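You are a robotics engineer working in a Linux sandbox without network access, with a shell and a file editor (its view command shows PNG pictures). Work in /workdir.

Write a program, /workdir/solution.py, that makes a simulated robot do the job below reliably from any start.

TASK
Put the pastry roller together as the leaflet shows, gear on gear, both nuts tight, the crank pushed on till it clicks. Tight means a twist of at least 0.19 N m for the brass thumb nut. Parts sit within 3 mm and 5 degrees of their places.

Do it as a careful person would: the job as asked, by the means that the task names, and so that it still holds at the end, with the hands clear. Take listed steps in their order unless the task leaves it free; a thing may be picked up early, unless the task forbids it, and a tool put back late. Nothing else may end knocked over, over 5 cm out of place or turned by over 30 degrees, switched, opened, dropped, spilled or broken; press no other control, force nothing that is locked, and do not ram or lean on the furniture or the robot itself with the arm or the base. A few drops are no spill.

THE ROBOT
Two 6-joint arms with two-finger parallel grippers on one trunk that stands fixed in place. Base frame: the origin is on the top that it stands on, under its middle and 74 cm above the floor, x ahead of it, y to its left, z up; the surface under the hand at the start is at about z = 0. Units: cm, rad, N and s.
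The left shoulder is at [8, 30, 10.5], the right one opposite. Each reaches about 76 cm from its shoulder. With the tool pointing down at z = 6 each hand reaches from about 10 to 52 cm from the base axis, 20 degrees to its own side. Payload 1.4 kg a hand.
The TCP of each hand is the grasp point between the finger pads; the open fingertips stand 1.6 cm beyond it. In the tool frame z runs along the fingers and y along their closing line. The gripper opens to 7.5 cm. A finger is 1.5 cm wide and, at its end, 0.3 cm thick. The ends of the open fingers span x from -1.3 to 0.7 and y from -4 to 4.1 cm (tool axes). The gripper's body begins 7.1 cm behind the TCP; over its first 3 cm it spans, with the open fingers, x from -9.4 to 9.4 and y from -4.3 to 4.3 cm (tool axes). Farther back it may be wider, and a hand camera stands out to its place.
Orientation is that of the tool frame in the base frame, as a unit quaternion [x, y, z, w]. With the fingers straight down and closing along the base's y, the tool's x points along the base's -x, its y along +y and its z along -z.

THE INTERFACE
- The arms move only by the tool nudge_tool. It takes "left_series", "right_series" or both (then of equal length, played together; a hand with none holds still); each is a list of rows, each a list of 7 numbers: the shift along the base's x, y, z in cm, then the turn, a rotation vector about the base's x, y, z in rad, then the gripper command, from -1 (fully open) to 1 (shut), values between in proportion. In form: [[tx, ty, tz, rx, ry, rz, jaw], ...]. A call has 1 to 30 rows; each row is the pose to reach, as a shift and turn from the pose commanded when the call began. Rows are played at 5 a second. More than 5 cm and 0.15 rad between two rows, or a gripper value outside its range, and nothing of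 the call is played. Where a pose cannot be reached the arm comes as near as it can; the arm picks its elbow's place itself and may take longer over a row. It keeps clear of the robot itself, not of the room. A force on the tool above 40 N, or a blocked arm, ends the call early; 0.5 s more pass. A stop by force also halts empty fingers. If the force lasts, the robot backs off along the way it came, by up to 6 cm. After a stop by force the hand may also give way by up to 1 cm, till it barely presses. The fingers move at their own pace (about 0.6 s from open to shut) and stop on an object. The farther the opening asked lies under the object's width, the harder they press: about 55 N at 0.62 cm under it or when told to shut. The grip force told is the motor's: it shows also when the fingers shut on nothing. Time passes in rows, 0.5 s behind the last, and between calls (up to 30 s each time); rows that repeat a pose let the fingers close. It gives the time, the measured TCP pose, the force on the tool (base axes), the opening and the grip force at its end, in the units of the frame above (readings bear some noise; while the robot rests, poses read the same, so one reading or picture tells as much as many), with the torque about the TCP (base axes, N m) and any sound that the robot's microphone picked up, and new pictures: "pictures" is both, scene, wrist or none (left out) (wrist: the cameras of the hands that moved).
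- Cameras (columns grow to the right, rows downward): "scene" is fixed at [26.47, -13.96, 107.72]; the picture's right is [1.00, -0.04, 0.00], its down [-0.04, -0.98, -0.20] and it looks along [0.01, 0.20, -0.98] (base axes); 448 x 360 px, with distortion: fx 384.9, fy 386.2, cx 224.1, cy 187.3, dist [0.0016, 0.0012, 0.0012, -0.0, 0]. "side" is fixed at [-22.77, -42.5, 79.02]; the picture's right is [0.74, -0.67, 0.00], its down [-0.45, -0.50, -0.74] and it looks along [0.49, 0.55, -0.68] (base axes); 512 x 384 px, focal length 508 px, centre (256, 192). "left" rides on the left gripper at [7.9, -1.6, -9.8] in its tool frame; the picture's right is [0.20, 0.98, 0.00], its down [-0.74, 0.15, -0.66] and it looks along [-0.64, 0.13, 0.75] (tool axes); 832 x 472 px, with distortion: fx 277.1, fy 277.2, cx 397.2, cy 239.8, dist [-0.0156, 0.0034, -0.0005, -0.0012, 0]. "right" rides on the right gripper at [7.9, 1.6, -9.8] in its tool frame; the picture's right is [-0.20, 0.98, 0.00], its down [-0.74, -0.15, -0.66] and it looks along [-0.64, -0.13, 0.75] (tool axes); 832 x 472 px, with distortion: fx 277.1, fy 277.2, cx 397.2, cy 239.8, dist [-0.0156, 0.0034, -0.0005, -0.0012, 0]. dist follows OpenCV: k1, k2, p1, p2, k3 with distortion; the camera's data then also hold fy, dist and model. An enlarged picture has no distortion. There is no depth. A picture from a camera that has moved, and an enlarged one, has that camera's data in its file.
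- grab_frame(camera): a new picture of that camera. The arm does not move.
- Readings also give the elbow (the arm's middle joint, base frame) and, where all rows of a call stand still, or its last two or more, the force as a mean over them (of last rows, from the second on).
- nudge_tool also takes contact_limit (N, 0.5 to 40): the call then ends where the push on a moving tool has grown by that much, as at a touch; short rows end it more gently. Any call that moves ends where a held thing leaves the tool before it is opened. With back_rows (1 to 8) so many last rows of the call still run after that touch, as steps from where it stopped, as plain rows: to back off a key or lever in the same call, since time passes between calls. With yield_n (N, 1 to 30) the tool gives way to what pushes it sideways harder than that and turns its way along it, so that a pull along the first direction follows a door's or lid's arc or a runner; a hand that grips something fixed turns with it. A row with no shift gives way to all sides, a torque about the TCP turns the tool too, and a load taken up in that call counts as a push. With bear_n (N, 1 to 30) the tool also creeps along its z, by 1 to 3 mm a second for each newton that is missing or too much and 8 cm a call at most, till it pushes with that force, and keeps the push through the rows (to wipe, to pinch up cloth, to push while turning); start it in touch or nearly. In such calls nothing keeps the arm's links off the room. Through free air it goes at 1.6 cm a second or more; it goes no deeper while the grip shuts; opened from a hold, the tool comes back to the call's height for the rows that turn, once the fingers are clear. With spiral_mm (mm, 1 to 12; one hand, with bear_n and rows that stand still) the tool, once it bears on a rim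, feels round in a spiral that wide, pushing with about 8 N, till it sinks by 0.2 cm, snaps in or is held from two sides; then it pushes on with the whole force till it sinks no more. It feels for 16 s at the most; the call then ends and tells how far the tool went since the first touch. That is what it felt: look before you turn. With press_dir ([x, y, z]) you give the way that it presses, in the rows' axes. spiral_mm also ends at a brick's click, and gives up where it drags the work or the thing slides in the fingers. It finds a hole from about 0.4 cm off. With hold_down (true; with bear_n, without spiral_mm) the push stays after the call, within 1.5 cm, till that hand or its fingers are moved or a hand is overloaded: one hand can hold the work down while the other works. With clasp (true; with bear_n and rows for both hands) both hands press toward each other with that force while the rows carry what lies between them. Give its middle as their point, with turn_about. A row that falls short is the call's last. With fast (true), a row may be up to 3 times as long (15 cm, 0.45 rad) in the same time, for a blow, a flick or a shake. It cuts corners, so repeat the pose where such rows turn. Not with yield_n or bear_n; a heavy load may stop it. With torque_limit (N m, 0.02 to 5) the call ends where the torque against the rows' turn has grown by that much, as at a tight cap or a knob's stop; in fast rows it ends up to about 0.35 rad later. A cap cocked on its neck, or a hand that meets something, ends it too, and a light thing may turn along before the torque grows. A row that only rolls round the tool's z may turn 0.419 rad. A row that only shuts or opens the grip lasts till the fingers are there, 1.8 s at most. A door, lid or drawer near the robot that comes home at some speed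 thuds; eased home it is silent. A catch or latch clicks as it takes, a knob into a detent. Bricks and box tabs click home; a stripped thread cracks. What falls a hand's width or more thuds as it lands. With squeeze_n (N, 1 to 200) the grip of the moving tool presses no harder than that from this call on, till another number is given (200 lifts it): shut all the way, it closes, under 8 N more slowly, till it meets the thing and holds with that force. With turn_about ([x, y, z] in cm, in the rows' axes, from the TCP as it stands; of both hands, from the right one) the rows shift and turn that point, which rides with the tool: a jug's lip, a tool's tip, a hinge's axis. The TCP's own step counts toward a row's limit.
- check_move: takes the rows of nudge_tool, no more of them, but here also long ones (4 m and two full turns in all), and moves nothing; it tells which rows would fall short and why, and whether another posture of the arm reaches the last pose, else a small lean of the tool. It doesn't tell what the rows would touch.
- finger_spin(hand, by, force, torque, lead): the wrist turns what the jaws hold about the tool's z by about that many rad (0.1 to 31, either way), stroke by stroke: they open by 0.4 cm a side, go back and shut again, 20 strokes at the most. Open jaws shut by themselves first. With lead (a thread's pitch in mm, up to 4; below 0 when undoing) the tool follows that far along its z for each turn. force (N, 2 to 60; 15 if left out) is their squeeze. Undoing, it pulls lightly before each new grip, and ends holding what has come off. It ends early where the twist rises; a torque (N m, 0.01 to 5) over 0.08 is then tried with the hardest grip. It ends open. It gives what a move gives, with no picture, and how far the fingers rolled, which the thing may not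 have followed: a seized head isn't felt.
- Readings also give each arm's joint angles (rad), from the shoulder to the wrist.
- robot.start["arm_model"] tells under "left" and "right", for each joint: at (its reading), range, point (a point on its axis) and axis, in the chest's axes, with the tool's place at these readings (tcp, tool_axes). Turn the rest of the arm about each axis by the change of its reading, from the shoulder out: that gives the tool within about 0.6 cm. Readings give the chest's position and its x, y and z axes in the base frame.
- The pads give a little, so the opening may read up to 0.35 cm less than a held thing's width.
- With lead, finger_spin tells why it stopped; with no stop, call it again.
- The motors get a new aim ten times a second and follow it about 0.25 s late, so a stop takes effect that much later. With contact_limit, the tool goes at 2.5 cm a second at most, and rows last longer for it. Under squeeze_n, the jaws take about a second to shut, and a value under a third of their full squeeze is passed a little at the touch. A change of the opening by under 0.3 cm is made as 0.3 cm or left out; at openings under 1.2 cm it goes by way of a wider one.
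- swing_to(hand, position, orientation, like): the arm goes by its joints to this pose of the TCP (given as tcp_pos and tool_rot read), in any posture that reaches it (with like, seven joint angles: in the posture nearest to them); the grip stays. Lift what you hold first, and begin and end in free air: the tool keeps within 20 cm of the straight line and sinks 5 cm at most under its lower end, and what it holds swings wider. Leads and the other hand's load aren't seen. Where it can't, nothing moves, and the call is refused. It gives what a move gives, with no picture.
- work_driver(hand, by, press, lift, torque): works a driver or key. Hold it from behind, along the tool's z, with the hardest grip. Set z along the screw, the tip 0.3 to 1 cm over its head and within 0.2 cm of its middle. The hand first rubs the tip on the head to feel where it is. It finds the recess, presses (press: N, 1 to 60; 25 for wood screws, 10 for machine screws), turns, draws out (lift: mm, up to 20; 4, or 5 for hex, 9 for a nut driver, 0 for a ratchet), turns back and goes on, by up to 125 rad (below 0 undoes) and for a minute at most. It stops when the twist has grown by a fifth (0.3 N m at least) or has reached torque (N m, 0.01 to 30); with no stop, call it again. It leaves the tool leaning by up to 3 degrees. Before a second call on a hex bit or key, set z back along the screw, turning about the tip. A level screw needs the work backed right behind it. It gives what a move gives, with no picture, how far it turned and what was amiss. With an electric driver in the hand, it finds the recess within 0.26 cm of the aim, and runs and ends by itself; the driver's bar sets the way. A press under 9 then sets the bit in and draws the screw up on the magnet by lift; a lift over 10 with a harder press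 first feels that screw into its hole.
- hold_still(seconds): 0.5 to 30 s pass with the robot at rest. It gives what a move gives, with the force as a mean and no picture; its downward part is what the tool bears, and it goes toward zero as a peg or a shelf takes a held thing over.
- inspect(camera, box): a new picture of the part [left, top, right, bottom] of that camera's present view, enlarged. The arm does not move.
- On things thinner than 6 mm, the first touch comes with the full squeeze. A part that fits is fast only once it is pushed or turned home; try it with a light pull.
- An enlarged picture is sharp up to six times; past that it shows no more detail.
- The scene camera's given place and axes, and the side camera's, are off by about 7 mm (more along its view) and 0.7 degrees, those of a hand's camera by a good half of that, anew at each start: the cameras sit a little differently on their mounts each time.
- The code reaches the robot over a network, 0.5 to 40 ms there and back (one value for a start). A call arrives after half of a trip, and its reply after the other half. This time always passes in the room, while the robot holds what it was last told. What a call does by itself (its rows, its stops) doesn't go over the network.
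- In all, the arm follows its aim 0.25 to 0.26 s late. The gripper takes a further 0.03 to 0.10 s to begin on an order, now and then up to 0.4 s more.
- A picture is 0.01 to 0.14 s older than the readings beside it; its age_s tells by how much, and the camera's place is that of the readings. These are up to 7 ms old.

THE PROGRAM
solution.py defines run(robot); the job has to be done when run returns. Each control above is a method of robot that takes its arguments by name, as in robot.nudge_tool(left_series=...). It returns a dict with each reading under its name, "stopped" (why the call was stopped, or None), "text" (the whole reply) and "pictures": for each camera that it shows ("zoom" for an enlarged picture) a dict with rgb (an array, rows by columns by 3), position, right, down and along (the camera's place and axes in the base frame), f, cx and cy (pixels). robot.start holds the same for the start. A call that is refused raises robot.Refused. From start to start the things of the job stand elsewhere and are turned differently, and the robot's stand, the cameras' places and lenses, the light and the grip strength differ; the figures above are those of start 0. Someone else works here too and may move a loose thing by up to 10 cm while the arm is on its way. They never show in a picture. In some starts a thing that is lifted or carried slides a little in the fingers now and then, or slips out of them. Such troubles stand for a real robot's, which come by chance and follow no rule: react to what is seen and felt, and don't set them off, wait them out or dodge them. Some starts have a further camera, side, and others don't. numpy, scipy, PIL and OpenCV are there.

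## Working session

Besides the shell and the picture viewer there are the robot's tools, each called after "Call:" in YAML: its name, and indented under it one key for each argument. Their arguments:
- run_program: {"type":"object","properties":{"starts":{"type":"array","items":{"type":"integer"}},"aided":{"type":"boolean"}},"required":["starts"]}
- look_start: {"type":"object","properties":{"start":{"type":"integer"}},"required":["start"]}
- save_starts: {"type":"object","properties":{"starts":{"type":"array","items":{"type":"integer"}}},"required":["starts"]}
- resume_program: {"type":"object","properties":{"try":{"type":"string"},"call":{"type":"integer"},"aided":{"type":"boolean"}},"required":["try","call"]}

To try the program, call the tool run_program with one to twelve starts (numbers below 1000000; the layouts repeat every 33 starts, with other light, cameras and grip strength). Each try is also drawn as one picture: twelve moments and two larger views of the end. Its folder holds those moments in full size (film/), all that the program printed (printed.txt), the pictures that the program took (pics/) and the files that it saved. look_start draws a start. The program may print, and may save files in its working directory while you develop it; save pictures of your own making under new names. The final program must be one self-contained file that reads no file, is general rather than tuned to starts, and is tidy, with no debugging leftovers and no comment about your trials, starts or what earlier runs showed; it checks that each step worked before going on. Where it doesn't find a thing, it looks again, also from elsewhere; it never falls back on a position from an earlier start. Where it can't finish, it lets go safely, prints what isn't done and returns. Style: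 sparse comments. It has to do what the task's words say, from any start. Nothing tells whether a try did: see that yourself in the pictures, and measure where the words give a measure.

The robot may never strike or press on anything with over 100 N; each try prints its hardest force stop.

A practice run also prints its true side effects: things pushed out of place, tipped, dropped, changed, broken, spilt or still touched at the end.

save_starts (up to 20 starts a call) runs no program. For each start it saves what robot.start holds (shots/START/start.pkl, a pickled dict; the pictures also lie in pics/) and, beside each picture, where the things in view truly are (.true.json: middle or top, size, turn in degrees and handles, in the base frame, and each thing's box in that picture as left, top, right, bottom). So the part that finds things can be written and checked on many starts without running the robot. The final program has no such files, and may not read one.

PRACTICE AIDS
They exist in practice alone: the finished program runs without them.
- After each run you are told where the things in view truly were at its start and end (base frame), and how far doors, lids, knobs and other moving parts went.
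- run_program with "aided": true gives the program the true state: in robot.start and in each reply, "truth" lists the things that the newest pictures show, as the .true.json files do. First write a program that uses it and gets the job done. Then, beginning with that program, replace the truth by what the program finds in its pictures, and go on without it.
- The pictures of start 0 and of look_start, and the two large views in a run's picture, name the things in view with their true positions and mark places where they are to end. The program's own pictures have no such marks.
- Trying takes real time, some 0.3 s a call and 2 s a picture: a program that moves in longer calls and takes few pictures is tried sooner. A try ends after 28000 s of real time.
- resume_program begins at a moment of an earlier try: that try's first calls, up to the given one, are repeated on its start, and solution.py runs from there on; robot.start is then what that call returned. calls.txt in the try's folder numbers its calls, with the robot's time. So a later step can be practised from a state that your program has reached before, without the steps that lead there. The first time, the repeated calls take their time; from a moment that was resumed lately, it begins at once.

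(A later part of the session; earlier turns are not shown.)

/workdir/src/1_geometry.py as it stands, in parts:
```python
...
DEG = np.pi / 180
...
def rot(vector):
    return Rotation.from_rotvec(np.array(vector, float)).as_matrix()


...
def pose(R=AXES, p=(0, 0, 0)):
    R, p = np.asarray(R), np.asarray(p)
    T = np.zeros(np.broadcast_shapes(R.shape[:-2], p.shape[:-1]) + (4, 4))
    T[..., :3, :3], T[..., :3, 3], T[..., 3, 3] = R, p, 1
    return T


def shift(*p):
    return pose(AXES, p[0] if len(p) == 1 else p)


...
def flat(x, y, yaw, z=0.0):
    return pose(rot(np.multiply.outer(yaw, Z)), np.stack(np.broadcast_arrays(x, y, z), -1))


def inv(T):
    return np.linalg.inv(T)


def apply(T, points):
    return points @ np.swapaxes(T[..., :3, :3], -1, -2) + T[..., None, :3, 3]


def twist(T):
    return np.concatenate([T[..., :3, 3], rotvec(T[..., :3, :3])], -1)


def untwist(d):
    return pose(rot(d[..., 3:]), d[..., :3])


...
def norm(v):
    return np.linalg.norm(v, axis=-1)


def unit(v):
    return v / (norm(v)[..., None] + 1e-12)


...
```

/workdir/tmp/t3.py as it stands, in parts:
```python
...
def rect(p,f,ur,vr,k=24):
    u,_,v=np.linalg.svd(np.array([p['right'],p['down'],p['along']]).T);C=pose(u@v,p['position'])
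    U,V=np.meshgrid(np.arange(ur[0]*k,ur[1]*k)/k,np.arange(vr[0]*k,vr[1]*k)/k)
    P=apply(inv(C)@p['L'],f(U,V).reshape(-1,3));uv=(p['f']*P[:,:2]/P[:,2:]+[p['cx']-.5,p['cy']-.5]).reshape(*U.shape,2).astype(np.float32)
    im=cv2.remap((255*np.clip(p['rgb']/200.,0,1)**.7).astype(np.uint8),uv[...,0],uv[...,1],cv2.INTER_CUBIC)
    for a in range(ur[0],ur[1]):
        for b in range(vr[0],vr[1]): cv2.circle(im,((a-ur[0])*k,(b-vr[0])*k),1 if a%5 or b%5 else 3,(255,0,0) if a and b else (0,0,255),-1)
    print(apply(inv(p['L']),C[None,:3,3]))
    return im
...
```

View /workdir/tmp/a.png

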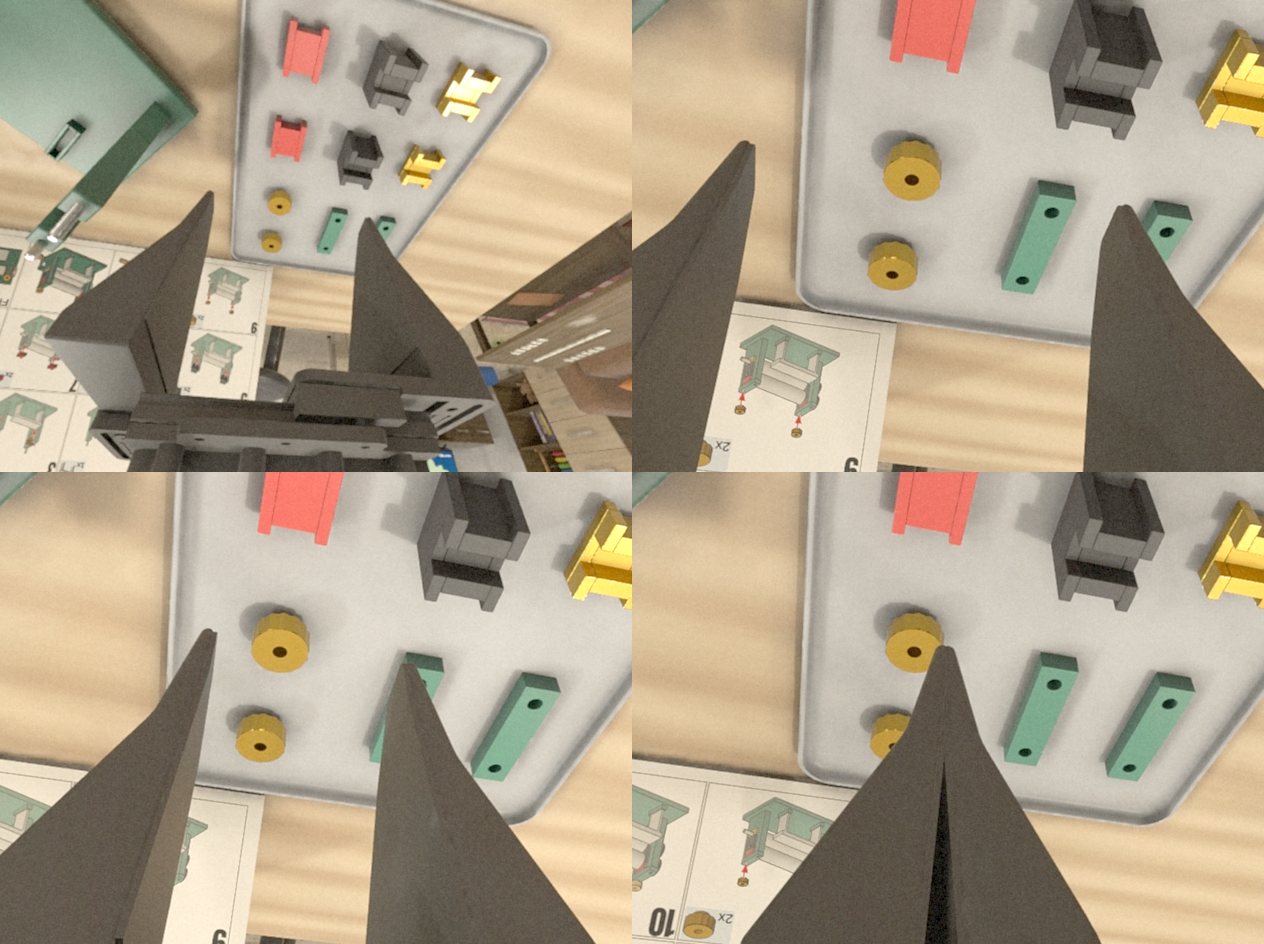

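```bash
cd /workdir && cat > src/2_model.py <<'EOF'


# ------------------------------------------------------------------ shapes

class Model:
    """A union of convex solids with sampled edges and surface, for seeing and for keeping clear."""

    def __init__(self, spacing, colour=None):
        self.spacing, self.colour = spacing, colour
        self.solids, self.edges, self.skin, self.colours = [], [], [], []

    def _line(self, a, b, n1, n2, radius=0.0):
        n = int(norm(b - a) / self.spacing + 1.37)
        points = a + (np.arange(n)[:, None] + 0.5) / n * (b - a)
        self.edges.append(np.hstack([points, np.tile(np.r_[unit(b - a), n1, n2, radius], (n, 1))]))

    def _solid(self, corners, colour):
        hull = ConvexHull(corners)
        planes = hull.equations[np.unique(hull.equations.round(4) + 0.0, axis=0, return_index=True)[1]]
        self.solids.append(planes)
        triangles = corners[hull.simplices]
        area = norm(np.cross(triangles[:, 1] - triangles[:, 0], triangles[:, 2] - triangles[:, 0])) / 2
        random = np.random.default_rng(len(self.solids))
        picks = random.choice(len(area), int(area.sum() / (2.5 * self.spacing) ** 2) + 4, p=area / area.sum())
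        points = np.einsum('nk,nkd->nd', random.dirichlet(np.ones(3), len(picks)), triangles[picks])
        self.skin.append(np.hstack([points, hull.equations[picks, :3]]))
        self.colours += [colour or self.colour or ''] * len(picks)
        return planes

    def convex(self, corners, colour=None):
        corners = np.array(corners, float)
        planes = self._solid(corners, colour)
        on = np.abs(corners @ planes[:, :3].T + planes[:, 3]) < 1e-5
        for i, j in itertools.combinations(range(len(planes)), 2):
            ends = corners[on[:, i] & on[:, j]]
            if len(ends) > 1 and planes[i, :3] @ planes[j, :3] < 0.97:
                self._line(ends[0], ends[-1], planes[i, :3], planes[j, :3])
        return self

    def box(self, xs, ys, zs, colour=None):
        return self.convex(list(itertools.product(xs, ys, zs)), colour)

    def ring(self, centre, normal, radius, hole=True):
        n = int(2 * np.pi * radius / self.spacing + 10.37)
        out = spokes(normal, n)
        normal = np.tile(normal, (n, 1))
        self.edges.append(np.c_[centre + radius * out, np.cross(normal, out), normal,
                                normal if hole else out, np.zeros(n)])
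        return self

    def rod(self, a, b, radius, colour=None):
        a, b = np.array(a, float), np.array(b, float)
        axis = unit(b - a)
        self._solid(np.vstack([end + radius * spokes(axis, 16) for end in (a, b)]), colour)
        for end, side in ((a, -1), (b, 1)):
            self.ring(end, side * axis, radius, hole=False)
            self._line(a, b, 0 * axis, 0 * axis, side * radius)
        return self

    def done(self):
        self.planes = np.vstack(self.solids)
        self.firsts = np.cumsum([0] + [len(s) for s in self.solids[:-1]])
        edges, skin = np.vstack(self.edges), np.vstack(self.skin)
        point, n1, n2 = edges[:, :3], edges[:, 6:9], edges[:, 9:12]
        keep = np.ones(len(edges), bool)
        for a, b in ((n1, n2), (n2, n1)):
            beyond = unit(b - a * np.sum(a * b, 1, keepdims=True))
            keep &= self.distance(point + 0.03 * beyond - 0.002 * a) > 0
            keep &= self.distance(point + 0.03 * a) > 0
        self.edges = edges[keep | (np.sum(n1 * n2, 1) > 0.999) | (edges[:, 12] != 0)]
        outside = self.distance(skin[:, :3] + 0.02 * skin[:, 3:]) > 0
        self.skin, self.colours = skin[outside], np.array(self.colours)[outside]
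        points = np.vstack([self.edges[self.edges[:, 12] == 0, :3], self.skin[:, :3]])
        self.low, self.high = points.min(0), points.max(0)
        self.centre, self.radius = (self.low + self.high) / 2, norm(self.high - self.low) / 2
        self.points = points[np.unique(np.round(points / max(0.5, self.spacing)), axis=0, return_index=True)[1]]
        return self

    def distance(self, points):
        heights = points @ self.planes[:, :3].T + self.planes[:, 3]
        return np.maximum.reduceat(heights, self.firsts, -1).min(-1)

    def hides(self, eye, points, grow=-0.02):
        """Whether the line of sight to each point passes through the model."""
        start = self.planes[:, :3] @ eye + self.planes[:, 3] - grow
        rate = (points - eye) @ self.planes[:, :3].T + 1e-9
        crossing = -start / rate
        enter = np.maximum.reduceat(np.where(rate < 0, crossing, 0), self.firsts, -1)
        leave = np.minimum.reduceat(np.where(rate > 0, crossing, 1), self.firsts, -1)
        return (np.maximum(enter, 0) < np.minimum(leave, 1)).any(-1)


def spokes(axis, n):
    first = unit(np.cross(axis, AXES[np.argmin(np.abs(axis))]))
    return rot(np.outer(np.arange(n) * 2 * np.pi / n, axis)) @ first


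def outline(edges, eyes):
    """Edge points as seen from each eye, and whether they face it."""
    point, tangent, radius = edges[:, :3], edges[:, 3:6], edges[:, 12:]
    view = eyes[..., None, :] - point
    across = view - tangent * np.sum(view * tangent, -1, keepdims=True)
    away = norm(across)[..., None] + 1e-6
    lean = np.clip(radius / away, -1, 1)
    point = point + radius / away * (lean * across + np.sqrt(1 - lean ** 2) * np.cross(tangent, across))
    facing = np.maximum(np.sum(view * edges[:, 6:9], -1), np.sum(view * edges[:, 9:12], -1))
    return point, (facing > 0) | (radius[:, 0] != 0)
EOF
cat > src/4_vision.py <<'EOF'


# ------------------------------------------------------------------ vision

class Picture:
    """An undistorted picture with its camera; blockers are (model, pose) pairs that hide things."""

    def __init__(self, data, camera=None, blockers=()):
        self.rgb = np.asarray(data['rgb'], np.float32)
        self.f = np.array([data['f'], data.get('fy', data['f'])])
        self.c = np.array([data['cx'], data['cy']])
        if data.get('dist') is not None:
            K = np.array([[self.f[0], 0, self.c[0] - 0.5], [0, self.f[1], self.c[1] - 0.5], Z])
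            maps = cv2.initUndistortRectifyMap(K, np.array(data['dist'], float), None, K,
                                               self.rgb.shape[1::-1], cv2.CV_32FC1)
            self.rgb = cv2.remap(self.rgb, *maps, cv2.INTER_CUBIC, borderMode=cv2.BORDER_REPLICATE).clip(0)
        if camera is None:
            u, _, v = np.linalg.svd(np.array([data['right'], data['down'], data['along']]).T)
            camera = pose(u @ v, data['position'])
        self.camera, self.blockers = camera, list(blockers)
        self.size = np.array(self.rgb.shape[1::-1])
        self.cache = {}

    def project(self, points):
        """Pixels of points given in the camera's frame."""
        return self.f * points[..., :2] / np.maximum(points[..., 2:], 1) + self.c

    def inside(self, pixels, border=3):
        return np.all((pixels > border) & (pixels < self.size - border), -1)

    def scale(self, point):
        """Pixels per cm at a point."""
        return self.f[0] / max(4, apply(inv(self.camera), point[None])[0, 2])

    def layer(self, kind, level):
        """A map of the picture, shrunk by 2 ** level."""
        if (kind, level) not in self.cache:
            if kind == 'rgb':
                size = np.round(self.size / 2 ** level).astype(int)
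                image = cv2.GaussianBlur(cv2.resize(self.rgb, size, interpolation=cv2.INTER_AREA), (0, 0), 0.7)
            elif kind == 'edges':
                image = np.log(self.layer('rgb', level) + 25)
                slope = cv2.Sobel(image, -1, 1, 0) / 4 + 1j * cv2.Sobel(image, -1, 0, 1) / 4
                doubled = np.sum(slope ** 2, -1)
                doubled /= np.abs(doubled) + 0.15 ** 2
                image = cv2.GaussianBlur(np.dstack([doubled.real, doubled.imag]).astype(np.float32), (0, 0), 0.9)
            else:
                image = COLOURS[kind](*np.moveaxis(np.log(self.layer('rgb', level) + 10), -1, 0)).clip(0, 1)
            self.cache[kind, level] = image
        return self.cache[kind, level]

    def sample(self, kind, level, pixels):
        image = self.layer(kind, level)
        at = (pixels * (np.array(image.shape[1::-1]) / self.size) - 0.5).astype(np.float32)
        values = cv2.remap(image, at.reshape(len(at), -1, 2), None, cv2.INTER_LINEAR,
                           borderMode=cv2.BORDER_REPLICATE)
        return values.reshape(pixels.shape[:-1] + image.shape[2:])

    def hidden(self, points):
        """Whether a blocker stands before points of the base frame."""
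        hidden, eye = np.zeros(len(points), bool), self.camera[:3, 3]
        for model, T in self.blockers:
            own = apply(inv(T), np.vstack([eye, points]))
            rays = own[1:] - own[0]
            along = np.clip(rays @ (model.centre - own[0]) / np.sum(rays ** 2, 1), 0, 1)
            near = ~hidden & (norm(own[0] + along[:, None] * rays - model.centre) < model.radius + 0.2)
            if near.any():
                hidden[near] = model.hides(own[0], own[1:][near], model.halo)
        return hidden

    def visible(self, model, T):
        """The edge points of a model that can be seen, with their tangents, in its own frame."""
        eye = (inv(T) @ self.camera)[:3, 3]
        points, seen = outline(model.edges, eye)
        local = apply(inv(self.camera) @ T, points)
        seen &= self.inside(self.project(local)) & (local[:, 2] > 2)
        seen[seen] = ~model.hides(eye, points[seen]) & ~self.hidden(apply(T, points[seen]))
        return points[seen], model.edges[seen, 3:6]

    def normals(self, M, points, tangents):
        """Pixels and picture normals of edge points; M takes them to the camera's frame."""
        pixels = self.project(apply(M, points))
        along = unit(self.project(apply(M, points + 0.01 * tangents)) - pixels)
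        return pixels, np.stack([-along[..., 1], along[..., 0]], -1)

    def nearest_edges(self, pixels, normals, reach):
        """How far along each normal the likeliest edge lies, in pixels, and how clear it is."""
        level = int(np.clip(np.log2(reach / 3.5), 0, 4))
        step = 2.0 ** level
        offsets = np.arange(-np.ceil(reach / step) - 2, np.ceil(reach / step) + 2.1, 0.5) * step
        sideways = np.array([-1.5, 0, 1.5])[:, None] * step * (normals[:, None, ::-1] * [1, -1])
        profile = self.sample('rgb', level, (pixels[:, None] + offsets[:, None] * normals[:, None])[:, :, None]
                              + sideways[:, None]).mean(2)
        slope = norm(profile[:, 4:] - profile[:, :-4])
        contrast = (slope / (profile[:, 2:-2].mean(-1) + 25))[:, 1:-1]
        before, here, after, offsets = slope[:, :-2], slope[:, 1:-1], slope[:, 2:], offsets[3:-3]
        merit = ((here >= before) & (here > after)) * np.sqrt(contrast.clip(0, 0.5)) * np.exp(-(offsets / reach) ** 2)
        best = np.arange(len(pixels)), merit.argmax(1)
        fine = (before - after)[best] / np.minimum((before - 2 * here + after)[best], -1e-6)
        clear = np.clip((contrast[best] - 0.04) / 0.15, 0, 1) * (merit[best] > 0)
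        return offsets[best[1]] + 0.25 * step * fine, clear


def edge_equations(picture, model, T, reach):
    """Linear equations for a step of the pose that brings its edges onto the picture's."""
    points, tangents = picture.visible(model, T)
    if len(points) < 8:
        return None
    M = inv(picture.camera) @ T
    pixels, normals = picture.normals(M, points, tangents)
    local = apply(M, points)
    scale = picture.f[0] / np.median(local[:, 2])
    reach = max(2.0, reach * scale)
    misses, clear = picture.nearest_edges(pixels, normals, reach)
    pull = np.c_[normals, -np.sum(normals * local[:, :2], 1) / local[:, 2]] * picture.f[0] / local[:, 2:] @ M[:3, :3]
    noise = np.hypot(max(0.35, reach / 8), 0.008 * scale)
    return np.c_[pull, np.cross(points, pull)] / noise, misses / noise, clear * min(1, 40 / len(points))


def fit(pictures, model, T, spread, reach, prior=None):
    """Pulls a model onto the edges of pictures. spread is the covariance about the prior pose.

    Returns the pose, what the pictures told of it (an information matrix) and the share of edges found."""
    prior, belief = T if prior is None else prior, np.linalg.inv(spread)
    finest = 2 / max(p.scale(apply(T, model.centre[None])[0]) for p in pictures)
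    told, found = np.zeros((6, 6)), 0.0
    for reach in np.geomspace(max(reach, finest), finest, 3 + int(2.2 * np.log2(max(1, reach / finest)))):
        rows = [e for e in (edge_equations(p, model, T, reach) for p in pictures) if e]
        if not rows:
            return T, told * 0, 0.0
        J, misses, clear = map(np.concatenate, zip(*rows))
        off, step = twist(inv(prior) @ T), np.zeros(6)
        for width in (6, 4, 3, 2, 2, 2):
            weights = clear / (1 + ((misses - J @ step) / width) ** 2) ** 2
            told = J.T * weights @ J
            step = np.linalg.solve(told + belief, J.T * weights @ misses - belief @ off)
        T = T @ untwist(step)
        found = weights.sum() / sum(min(40, len(r[1])) for r in rows)
    return T, told, found


def spread_of(shifts, turns, centre=(0, 0, 0), axes=AXES):
    """Covariance of a pose from standard deviations along and about given axes through a centre."""
    A = np.kron(np.eye(2), axes)
    A[:3, 3:] = np.cross(centre, axes.T).T
    return A @ np.diag(np.r_[np.ones(3) * shifts, np.ones(3) * turns] ** 2) @ A.T
EOF
cat > tmp/lib.py <<'EOF'
import pickle,sys,os,time,glob
for f in sorted(glob.glob('/workdir/src/[1-6]_*.py')): exec(compile(open(f).read(),f,'exec'))
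np.set_printoptions(precision=3,suppress=True,linewidth=200)
Model.halo=getattr(Model,'halo',.05)
def draw(p,items,k=1,im=None,gamma=.75):
    if im is None: im=cv2.resize((255*np.clip(p.rgb/230,0,1)**gamma).astype(np.uint8),None,fx=k,fy=k,interpolation=cv2.INTER_CUBIC if k>1 else cv2.INTER_AREA)
    for n,(m,T) in enumerate(items):
        P,t=p.visible(m,T)
        for e in(-.25,0,.25):
            for u,v in p.project(apply(inv(p.camera)@T,P+e*m.spacing*t))*k:
                if 0<=u<im.shape[1]-1 and 0<=v<im.shape[0]-1: im[int(v),int(u)]=[(255,0,255),(0,80,255)][n%2 if len(items)==2 else 0]
    return im
def sheet(ims,cols,name='/workdir/tmp/a.png',w=None):
    if w: ims=[cv2.resize(i,(w,int(i.shape[0]*w/i.shape[1])),interpolation=cv2.INTER_AREA) for i in ims]
    h=max(i.shape[0] for i in ims);w=max(i.shape[1] for i in ims)
    ims=[np.pad(i,((0,h-i.shape[0]),(0,w-i.shape[1]),(0,0))) for i in ims];ims+=[ims[0]*0]*(-len(ims)%cols)
    cv2.imwrite(name,np.vstack([np.hstack(ims[k:k+cols]) for k in range(0,len(ims),cols)])[...,::-1])
def bundle(views,build,par,free,reaches,prior=.3):
    """views: dicts(pics,T,spread[,prior]); build(par,view)->Model"""
    par0=dict(par);nv=len(views)
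    for reach in reaches:
        rows=[];cache={}
        for vi,v in enumerate(views):
            v.setdefault('prior',v['T'].copy())
            for p in v['pics']:
                key=getattr(p,'key',0)
                if key not in cache: cache[key]=(build(par,key),[build({**par,k:par[k]+1e-6},key) for k in free])
                m,ms=cache[key];T=v['T'];eye=(inv(T)@p.camera)[:3,3]
                e=edge_equations(p,m,T,reach)
                if e is None: continue
                allp,_=outline(m.edges,eye);P,_=p.visible(m,T)
                from scipy.spatial import cKDTree
                D=[]
                for m2 in ms:
                    q,_=outline(m2.edges,eye);d,i=cKDTree(q).query(P);dp=(q[i]-P)/1e-6;dp[d>1e-4]=0;D.append(np.sum(dp*e[0][:,:3],1))
                J=np.zeros((len(P),6*nv+len(free)));J[:,6*vi:6*vi+6]=e[0]
                if free: J[:,6*nv:]=np.array(D).T
                rows.append((J,e[1],e[2]))
        J,r,c=map(np.concatenate,zip(*rows));B=np.zeros((J.shape[1],)*2);off=np.zeros(J.shape[1])
        for vi,v in enumerate(views): B[6*vi:6*vi+6,6*vi:6*vi+6]=np.linalg.inv(v['spread']);off[6*vi:6*vi+6]=twist(inv(v['prior'])@v['T'])
        for j,k in enumerate(free): B[6*nv+j,6*nv+j]=1/prior**2;off[6*nv+j]=par[k]-par0[k]
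        x=np.zeros(len(off))
        for width in(6,4,3,2,2,2):
            w=c/(1+((r-J@x)/width)**2)**2;H=J.T*w@J+B;x=np.linalg.solve(H,J.T*w@r-B@off)
        for vi,v in enumerate(views): v['T']=v['T']@untwist(x[6*vi:6*vi+6])
        for j,k in enumerate(free): par[k]+=x[6*nv+j]
    sd=np.sqrt(np.diag(np.linalg.inv(H)))[6*nv:]
    print('med',np.median(np.abs(r[c>0])).round(2),'found',(w.sum()/c.sum()).round(2),' '.join(f'{k}={par[k]:.3f}±{s:.3f}' for k,s in zip(free,sd)))
EOF
cat > tmp/f_finger.py <<'EOF'
exec(open('/workdir/tmp/lib.py').read())
def build(p,op):
    g=type('o',(),p);m=Model(.15)
    for s in(-1,1):
        sec=lambda z,x0,x1,yi,yo,yb:[(x1,s*(op/2+yi),z),(x1,s*(op/2+yo),z),(x0,s*(op/2+yi),z),(x0,s*(op/2+yb),z)]
        A=sec(1.6,g.b0,.5,g.i0,g.o0,g.o0);Bb=sec(g.z1,g.b1,g.f1,g.i1,g.o1,g.o1);C=sec(-4.,g.b2,g.f2,g.i2,g.o2,g.o2)
        for U,V in((A,Bb),(Bb,C)):
            m.convex(U+V)
    m.done()
    m.edges=m.edges[(np.abs(m.edges[:,5])>.4)|(m.edges[:,2]>1.5)]
    return m
par=dict(b0=-.65,i0=0.,o0=.2,z1=-.6,b1=-2.2,f1=.75,i1=0.0,o1=.7,b2=-5.,f2=1.,i2=.1,o2=2.2)
views=[]
for run in('007_start2','007_start9'):
    d=pickle.load(open(f'/workdir/runs/{run}/data.pkl','rb'))
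    for side,m in(('left',[7.87,-1.5,-9.807,-.6,-.488,1.304]),('right',[7.8,1.64,-9.777,-.516,-.633,1.689])):
        ps=[]
        for p in d['pics']:
            if p['cam']==side and p['tag'].startswith('jaw') and p['zoom']:
                P=Picture(p,untwist(np.array(m)));P.key=p['state'][side+'_opening'];ps.append(P)
        T=np.eye(4)
        tips=[]
        for P in ps:
            dark=cv2.morphologyEx((P.layer('rgb',0).mean(2)<75).astype(np.uint8),cv2.MORPH_OPEN,np.ones((3,3)))
        best=max(((np.mean([(lambda uv:-np.log(P.sample('rgb',0,uv[None]).mean(-1)+10).mean())(P.project(apply(inv(P.camera)@shift(a*P.camera[:3,0]+b*P.camera[:3,1]),np.array([[.3,s*(P.key/2+.15),z] for s in(-1,1) for z in(1.5,1.2,.8)]))))-(lambda uv:-np.log(P.sample('rgb',0,uv[None]).mean(-1)+10).mean())(P.project(apply(inv(P.camera)@shift(a*P.camera[:3,0]+b*P.camera[:3,1]),np.array([[.6,s*(P.key/2+y),z] for s in(-1,1) for y,z in((.1,1.9),(.6,1.3))])))) for P in ps]),a,b) for a in np.arange(-1,1,.07) for b in np.arange(-1,1,.07)))
        T=shift(best[1]*P.camera[:3,0]+best[2]*P.camera[:3,1]);print(best)
        views.append(dict(pics=ps,T=T,prior=np.eye(4),spread=spread_of(.4,.4*DEG,P.camera[:3,3])))
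bundle(views,build,par,[],[.4,.3,.2])
bundle(views,build,par,list(par),[.4,.3,.3,.2,.2,.15,.1,.1,.07,.05,.05],.5)
for v in views: print(twist(inv(v['pics'][0].camera)@v['T']@v['pics'][0].camera)*[1,1,1,57,57,57],v['T'][:3,3])
sheet([draw(v['pics'][i],[(build(par,v['pics'][i].key),v['T'])])[100:,150:700] for v,i in zip(views,(0,2,3,1))],2)
EOF
time python3 tmp/f_finger.py
```

```text
(np.float32(1.0231931), np.float64(-0.15999999999999925), np.float64(-0.01999999999999913))
(np.float32(1.1351206), np.float64(-0.15999999999999925), np.float64(-0.01999999999999913))
(np.float32(1.0800437), np.float64(0.120000000000001), np.float64(0.40000000000000124))
(np.float32(1.0738598), np.float64(0.5400000000000014), np.float64(-0.2999999999999994))
med 1.07 found 0.56 
med 0.53 found 0.76 b0=-0.714±0.018 i0=-0.016±0.003 o0=0.280±0.004 z1=-1.091±0.019 b1=-3.077±0.026 f1=0.511±0.013 i1=0.073±0.002 o1=0.751±0.005 b2=-5.534±0.061 f2=0.538±0.021 i2=0.251±0.003 o2=1.942±0.009
[-0.205  0.132 -0.098  0.045  0.125 -0.269] [-0.064 -0.17  -0.154]
[-0.074 -0.007 -0.048 -0.158 -0.105 -0.247] [ 0.029 -0.095 -0.053]
[0.085 0.282 0.262 0.242 0.075 0.072] [-0.316  0.17   0.046]
[ 0.522 -0.177 -0.331 -0.123 -0.016 -0.271] [ 0.218  0.573 -0.15 ]
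real	0m6.450s
user	0m7.632s
sys	0m0.372s
```

View /workdir/tmp/a.png

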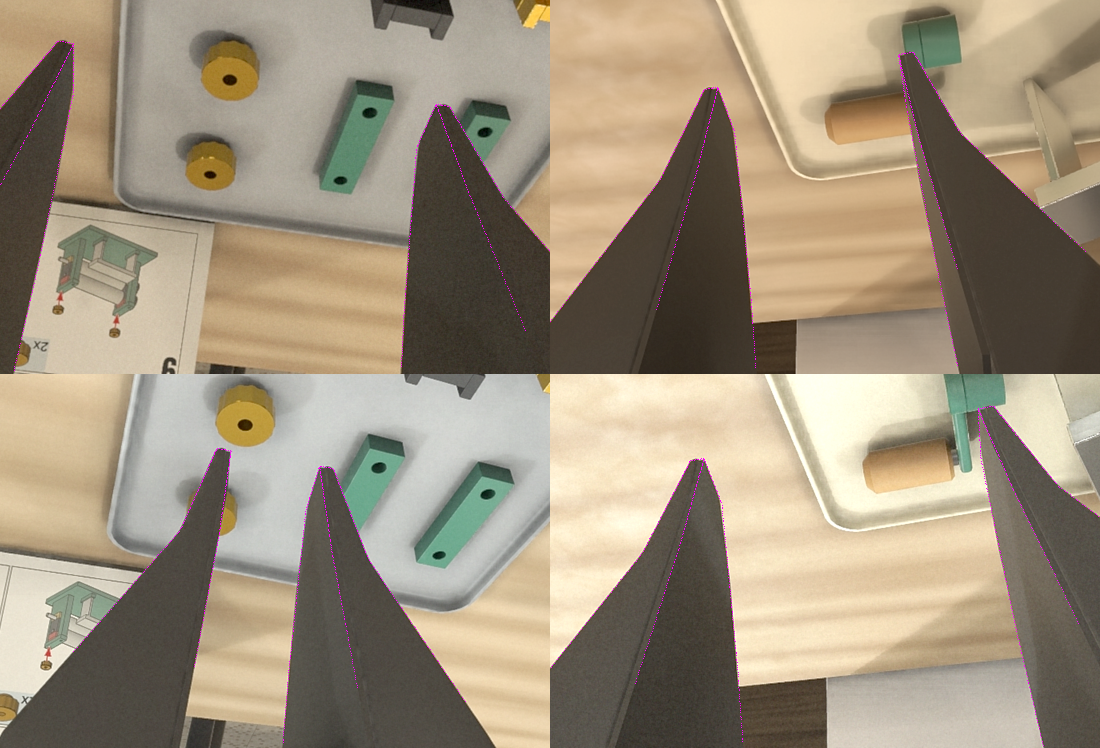

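```bash
cd /workdir && python3 - <<'EOF'
s=open('src/2_model.py').read()
s=s.replace('''    def __init__(self, spacing, colour=None):
        self.spacing, self.colour = spacing, colour
        self.solids, self.edges, self.skin, self.colours = [], [], [], []
''','''    def __init__(self, spacing, colour=None, halo=0.05, contour=False):
        self.spacing, self.colour, self.halo, self.contour = spacing, colour, halo, contour
        self.solids, self.corners, self.edges, self.skin, self.colours = [], [], [], [], []
''')
s=s.replace('''        self.solids.append(planes)
''','''        self.solids.append(planes)
        self.corners.append(corners)
''')
s=s.replace('''def outline(edges, eyes):''','''def outline(edges, eyes, contour=False):''')
s=s.replace('''    facing = np.maximum(np.sum(view * edges[:, 6:9], -1), np.sum(view * edges[:, 9:12], -1))
    return point, (facing > 0) | (radius[:, 0] != 0)
''','''    one, other = np.sum(view * edges[:, 6:9], -1) > 0, np.sum(view * edges[:, 9:12], -1) > 0
    return point, (one ^ other if contour else one | other) | (radius[:, 0] != 0)
''')
open('src/2_model.py','w').write(s)
s=open('src/4_vision.py').read()
s=s.replace('outline(model.edges, eye)','outline(model.edges, eye, model.contour)')
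s=s.replace('''class Picture:''','''COLOURS = {
    'green': lambda r, g, b: (g - r - 0.05) / 0.15,
    'red': lambda r, g, b: (r - g - 0.45) / 0.25,
    'brass': lambda r, g, b: np.minimum(g - b - 0.4, 0.55 - r + g) / 0.2,
    'black': lambda r, g, b: (4.6 - np.maximum(r, g)) / 0.3,
    'steel': lambda r, g, b: (0.3 - np.abs(r - b)) / 0.15,
}


class Picture:''')
s=s.replace('''            else:
                image = COLOURS''','''            elif kind == 'open':
                image = np.ones(self.layer('rgb', level).shape[:2], np.float32)
                for model, T in self.blockers:
                    for corners in model.corners if model.contour else ():
                        pixels = self.project(apply(inv(self.camera) @ T, corners)) / 2 ** level
                        cv2.fillConvexPoly(image, cv2.convexHull(pixels.astype(np.int32)), 0)
                image = cv2.erode(image, np.ones((3, 3)))
            else:
                image = COLOURS''')
s+='''

def thinned(array, most):
    return array[np.linspace(0, len(array) - 1, min(most, len(array))).astype(int)]


def evidence(picture, model, poses, blur, samples=160):
    """For each pose: how well edges and colours agree, and the share of the model that is in view."""
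    edges, skin, colours = thinned(model.edges, samples), thinned(model.skin, 80), thinned(model.colours, 80)
    level = int(np.clip(np.log2(blur * picture.scale(apply(poses[0], model.centre[None])[0])), 0, 4))
    results = []
    for M in np.array_split(inv(picture.camera) @ poses, len(poses) // 2000 + 1):
        eyes = inv(M)[:, :3, 3]
        points, facing = outline(edges, eyes, model.contour)
        pixels, n = picture.normals(M, points, edges[:, 3:6])
        weights = facing * picture.inside(pixels) * picture.sample('open', 1, pixels)
        field = picture.sample('edges', level, pixels)
        agree = field[..., 0] * (n[..., 0] ** 2 - n[..., 1] ** 2) + field[..., 1] * 2 * n[..., 0] * n[..., 1]
        edge = np.sum(agree * weights, 1) / np.maximum(weights.sum(1), 0.6 * facing.sum(1) + 1)
        in_view = weights.sum(1) / (facing.sum(1) + 1e-6)
        pixels = picture.project(apply(M, skin[:, :3]))
        facing = (np.sum((eyes[:, None] - skin[:, :3]) * skin[:, 3:], -1) > 0) & (colours != '')
        weights, shade = facing * picture.inside(pixels) * picture.sample('open', 1, pixels), 0
        for colour in set(colours) - {''}:
            shade = shade + np.sum((picture.sample(colour, level, pixels) * weights)[:, colours == colour], 1)
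        results.append(np.c_[edge, shade / np.maximum(weights.sum(1), 0.6 * facing.sum(1) + 1), in_view])
    return np.vstack(results).T


def merit(pictures, model, poses, blur, samples=160):
    edge, shade, in_view = np.moveaxis([evidence(p, model, poses, blur, samples) for p in pictures], 1, 0)
    return np.average(edge + 0.4 * shade, 0, in_view ** 2 + 1e-6)


def capture(pictures, model, T, spread, blur, tries=600):
    """Random search about a pose, narrowing on what looks best."""
    random, mean, belief = np.random.default_rng(0), np.zeros(6), np.linalg.inv(spread)
    for share in (1, 0.8, 0.6, 0.45, 0.35):
        steps = mean + random.normal(size=(tries, 6)) @ np.linalg.cholesky(spread).T
        steps[0] = mean
        merits = merit(pictures, model, T @ untwist(steps), blur * share)
        best = steps[np.argsort(0.002 * np.sum(steps @ belief * steps, 1) - merits)[:tries // 25]]
        mean, spread = best[0], np.cov(best.T) * 0.7 + spread * 0.08
    return T @ untwist(mean)
'''
open('src/4_vision.py','w').write(s)
EOF
sed -i 's/m=Model(.15)/m=Model(.15,contour=True)/' tmp/f_finger.py && python3 tmp/f_finger.py | tail -5
cat > tmp/f_roller.py <<'EOF'
exec(open('/workdir/tmp/lib.py').read())
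d=pickle.load(open('/workdir/runs/006_start0/data.pkl','rb'))
def roller(p,key):
    g=type('o',(),p);end=g.e1 if key=='long' else g.e2
    return Model(.25,'steel').rod((-g.b+g.c,0,0),(g.b-g.c,0,0),1.8).rod((-g.b,0,0),(g.b,0,0),1.8-g.c).rod((g.g0-.02,0,0),(end,0,0),g.ra).rod((g.g0,0,0),(g.g1,0,0),g.rg,'black').done()
def fingers(op):
    m=Model(.15,contour=True,halo=.15)
    for s in(-1,1):
        S=[[(x,s*(op/2+y),z) for x in xs for y in ys] for z,xs,ys in((1.6,(-.71,.5),(0,.28)),(-1.09,(-3.08,.51),(.07,.75)),(-4,(-5.5,.54),(.25,1.94)),(-7.1,(-9.4,.6),(.25,2.9)))]
        for a,b in zip(S,S[1:]): m.convex(a+b)
    return m.done()
FI=fingers(7.5);MO=untwist(np.array([7.8,1.64,-9.777,-.516,-.633,1.689]))
def pic(i,key=0):
    P=Picture(d['pics'][i]);P.blockers=[(FI,P.camera@inv(MO))];P.key=key;return P
if __name__=='__main__':
  par=dict(b=7.1,c=.15,g0=-10.9,g1=-10.1,e1=12.5,e2=10.1,ra=.5,rg=2.05)
  W={'long':flat(30.3,-18.1,-98*DEG,2.3)@shift(-.8,0,0),'short':flat(23.5,-15.9,-99*DEG,2.3)@shift(.4,0,0)}
  views=[]
  for key,ids in(('long',(0,1,2,3)),('short',(0,2,4)),('long',(24,25,26)),('long',(21,22,23)),('short',(21,22,23)),('long',(6,7))):
    ps=[pic(i,key) for i in ids];m=roller(par,key)
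    S=spread_of(1.2,[.01,3*DEG,3*DEG]);t=time.time()
    T=capture(ps[:1],m,W[key],S,.8,1500);T,_,f=fit(ps,m,T,S,.4);print(key,twist(inv(W[key])@T),f,time.time()-t)
    views.append(dict(pics=ps,T=T,spread=S))
  bundle(views,roller,par,list(par),[.3,.3,.2,.2,.15,.1,.1,.07,.05,.05],.5)
  sheet([draw(v['pics'][i],[(roller(par,v['pics'][0].key),v['T'])],k=.75) for v,i in zip(views,(2,2,1,1))],2)
EOF
time python3 tmp/f_roller.py
```

```text
med 0.56 found 0.75 b0=-0.735±0.016 i0=-0.010±0.003 o0=0.272±0.004 z1=-1.091±0.018 b1=-3.049±0.026 f1=0.490±0.013 i1=0.065±0.003 o1=0.760±0.005 b2=-4.858±0.058 f2=0.522±0.022 i2=0.134±0.005 o2=1.947±0.010
[-0.19   0.132 -0.098  0.097  0.068 -0.269] [-0.055 -0.169 -0.147]
[-0.091 -0.014 -0.053 -0.153 -0.037 -0.245] [ 0.039 -0.095 -0.052]
[0.099 0.281 0.26  0.275 0.018 0.071] [-0.307  0.17   0.05 ]
[ 0.513 -0.187 -0.329 -0.122  0.02  -0.265] [ 0.225  0.572 -0.142]
long [-0.733  0.795 -1.789 -0.001  0.033  0.025] 0.2473362179897954 0.475771427154541
short [ 0.239 -0.203  0.223  0.001  0.011  0.022] 0.3871510752560467 0.44276857376098633
long [ 0.347  0.075  0.363 -0.004  0.014  0.02 ] 0.44906221183539125 0.4560837745666504
long [ 0.902  0.471 -0.918  0.001  0.086  0.026] 0.2897634577189693 0.44058871269226074
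short [ 1.071  0.157 -1.215 -0.01   0.085  0.02 ] 0.20952350512535067 0.454298734664917
long [-0.975 -0.234 -0.989  0.002  0.058  0.045] 0.17942607843678568 0.42992663383483887
med 1.04 found 0.58 b=7.015±0.011 c=0.000±0.002 g0=-10.939±0.016 g1=-10.224±0.016 e1=12.621±0.027 e2=10.288±0.024 ra=0.383±0.002 rg=1.962±0.004
real	0m5.294s
user	0m6.378s
sys	0m0.266s
```

View /workdir/tmp/a.png

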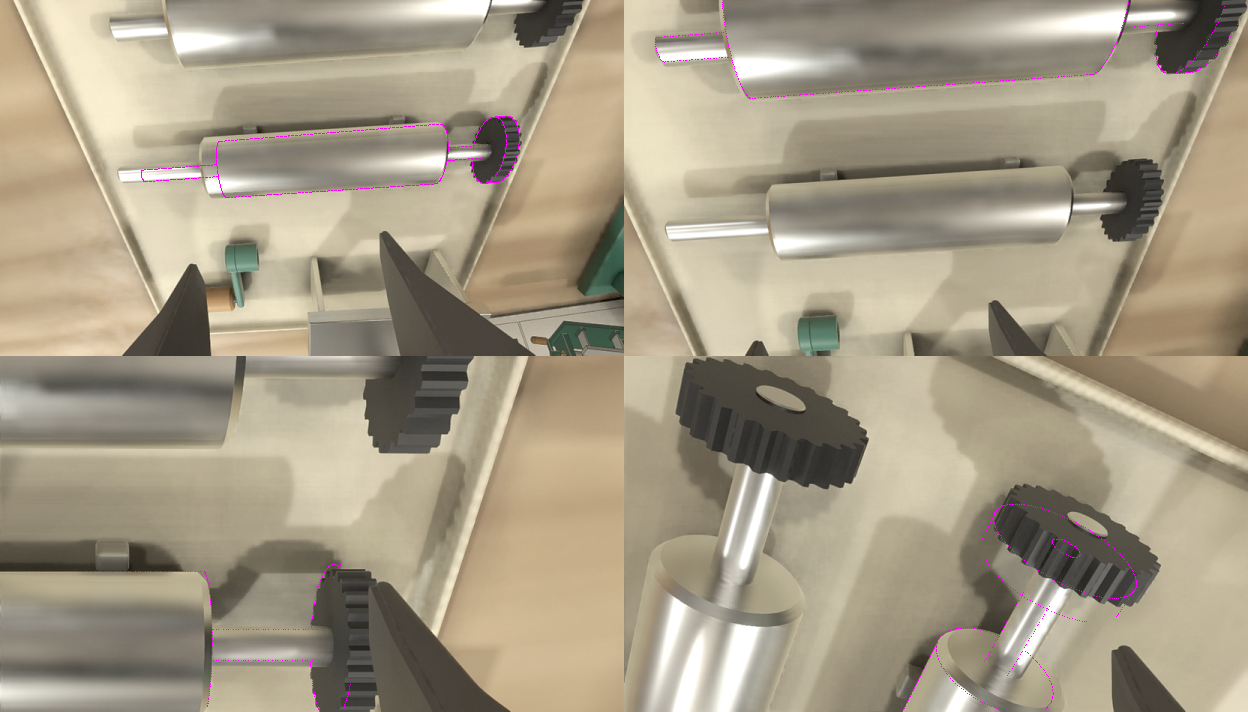

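```bash
cd /workdir && cat > tmp/f_roller2.py <<'EOF'
__name__='x'
exec(open('/workdir/tmp/f_roller.py').read())
def roller(p,key):
    g=type('o',(),p);end=g.g0+23.4 if key=='long' else g.g0+21
    return Model(.25,'steel').rod((-g.b+g.c,0,0),(g.b-g.c,0,0),g.r).rod((-g.b,0,0),(g.b,0,0),g.r-g.c).rod((g.g0,0,0),(end,0,0),g.ra).rod((g.g0+g.gg,0,0),(g.g1,0,0),g.rg,'black').done()
par=dict(b=7.2,c=.15,g0=-10.9,g1=-10.0,ra=.42,rg=1.9,r=1.6,gg=.03)
W={'long':flat(30.3,-18.1,-98*DEG,2.3)@shift(-.8,0,0),'short':flat(23.5,-15.9,-99*DEG,2.3)@shift(.4,0,0)}
views=[]
for key,ids in(('long',(0,1,2,3)),('short',(0,2,4)),('long',(24,25,26)),('long',(21,22,23)),('short',(21,22,23))):
    ps=[pic(i,key) for i in ids];m=roller(par,key)
    S=spread_of([.8,.8,.5],[.01,2*DEG,2*DEG]);t=time.time()
    T=capture(ps[-1:],m,W[key],S,.4,4000);T,_,f=fit(ps,m,T,S,.3);print(key,twist(inv(W[key])@T),f,time.time()-t)
    views.append(dict(pics=ps,T=T,spread=S))
bundle(views,roller,par,list(par),[.5,.4,.4,.3,.3,.2,.2,.15,.1,.1,.07,.05,.05],.3)
sheet([draw(v['pics'][i],[(roller(par,v['pics'][0].key),v['T'])],k=.75) for v,i in zip(views,(2,2,1,1))],2)
EOF
time python3 tmp/f_roller2.py
```

```text
long [-0.794 -0.419 -2.    -0.004  0.053 -0.079] 0.12641921213341742 1.061119556427002
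short [ 0.225 -0.317  0.173 -0.     0.026 -0.001] 0.2360688248569039 1.0255420207977295
long [ 0.522 -0.596  1.091  0.007  0.021  0.021] 0.4073942022031991 1.0476372241973877
long [ 0.242 -0.196  0.749  0.002  0.019  0.001] 0.2583034544383144 1.0506360530853271
short [-1.105 -3.606  1.087 -0.017 -0.052  0.024] 0.21856840454097742 1.0014781951904297
med 0.85 found 0.63 b=6.889±0.010 c=-0.002±0.005 g0=-11.056±0.010 g1=-10.175±0.010 ra=0.464±0.004 rg=1.880±0.005 r=1.789±0.003 gg=0.126±0.007
real	0m8.058s
user	0m9.274s
sys	0m0.530s
```

View /workdir/tmp/a.png

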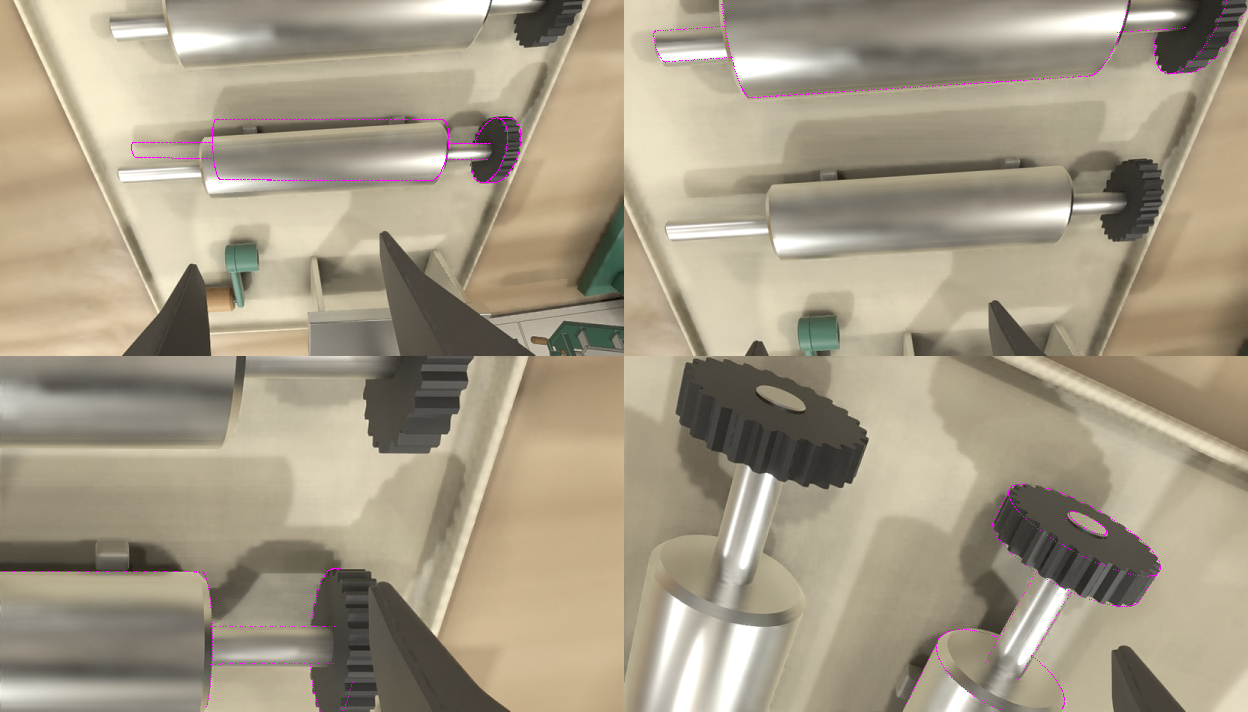

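```bash
cd /workdir && cat > tmp/f_roller3.py <<'EOF'
__name__='x'
exec(open('/workdir/tmp/f_roller.py').read())
p=pic(2)
def back(p,uv,z):
    r=p.camera[:3,:3]@np.r_[(np.array(uv)-p.c)/p.f,1];o=p.camera[:3,3];return o+r*(z-o[2])/r[2]
for z in(2.3,3.3):
  P=np.array([back(p,uv,z) for uv in((158,233),(270,228),(598,204),(650,200),(672,198))]);print(P,norm(P-P[0]))
e=p.layer('edges',1);m=norm(e)
cv2.imwrite('tmp/a.png',np.vstack([p.rgb[120:330,120:720,::-1],cv2.resize(np.dstack([m*255,p.layer('steel',1)*255,p.layer('black',1)*255]),p.size)[120:330,120:720]]).astype(np.uint8))
EOF
python3 tmp/f_roller3.py
```

```text
[[ 28.56  -30.26    2.3  ]
 [ 29.409 -24.917   2.3  ]
 [ 31.384  -9.712   2.3  ]
 [ 31.677  -7.393   2.3  ]
 [ 31.785  -6.422   2.3  ]] [ 0.     5.41  20.741 23.079 24.055]
[[ 28.262 -29.676   3.3  ]
 [ 29.069 -24.595   3.3  ]
 [ 30.948 -10.134   3.3  ]
 [ 31.226  -7.928   3.3  ]
 [ 31.329  -7.005   3.3  ]] [ 0.     5.145 19.726 21.949 22.878]
```

View /workdir/tmp/a.png

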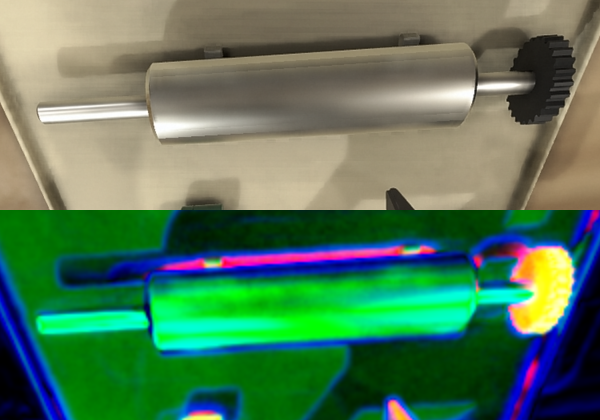

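```bash
cd /workdir && sed -i 's/+ 0.15 \*\* 2/+ 0.08 ** 2/' src/4_vision.py && cat > tmp/f_roller2.py <<'EOF'
__name__='x'
exec(open('/workdir/tmp/f_roller.py').read())
def roller(p,key):
    g=type('o',(),p);end=g.g0+23.4 if key=='long' else g.g0+21
    return Model(.25,'steel').rod((-g.b+g.c,0,0),(g.b-g.c,0,0),g.r).rod((-g.b,0,0),(g.b,0,0),g.r-g.c).rod((g.g0,0,0),(end,0,0),g.ra).rod((g.g0+g.gg,0,0),(g.g1,0,0),g.rg,'black').done()
par=dict(b=7.2,c=.15,g0=-10.6,g1=-9.75,ra=.48,rg=2.0,r=1.8,gg=.03)
W={'long':flat(31.55,-6.7,-97.7*DEG,2.8)@shift(10.6,0,0),'short':flat(23.5,-15.9,-99*DEG,2.5)@shift(.4,0,0)}
views=[]
for key,ids in(('long',(1,2,3)),('short',(2,4)),('long',(25,26)),('long',(22,23))):
    ps=[pic(i,key) for i in ids];m=roller(par,key)
    S=spread_of([.4,.4,.3],[.01,1*DEG,1*DEG]);t=time.time()
    T=capture(ps[-1:],m,W[key],S,.25,3000);T,_,f=fit(ps,m,T,S,.2);print(key,twist(inv(W[key])@T),f,time.time()-t)
    views.append(dict(pics=ps,T=T,spread=S*4))
bundle(views,roller,par,list(par),[.3,.3,.2,.2,.15,.15,.1,.1,.1,.07,.05,.05],.2)
sheet([draw(v['pics'][i],[(roller(par,v['pics'][0].key),v['T'])],k=.75) for v,i in zip([views[0]]*3+views[3:],(1,2,0,0))],2)
EOF
time python3 tmp/f_roller2.py
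```

```text
long [ 0.11   0.709 -0.127 -0.002  0.019  0.043] 0.12339485921095812 0.8608288764953613
short [ 0.218 -0.129 -0.335 -0.003  0.039  0.015] 0.37661835220805406 0.8004851341247559
long [ 0.5    0.437 -0.259  0.006  0.014  0.012] 0.3843826651545255 0.768782377243042
long [ 0.768  0.46  -0.324 -0.    -0.011 -0.006] 0.31269747303593726 0.7471222877502441
med 1.09 found 0.56 b=7.148±0.015 c=0.201±0.004 g0=-10.545±0.022 g1=-9.876±0.023 ra=0.382±0.004 rg=1.918±0.007 r=1.815±0.005 gg=-0.001±0.040
real	0m5.176s
user	0m6.401s
sys	0m0.287s
```

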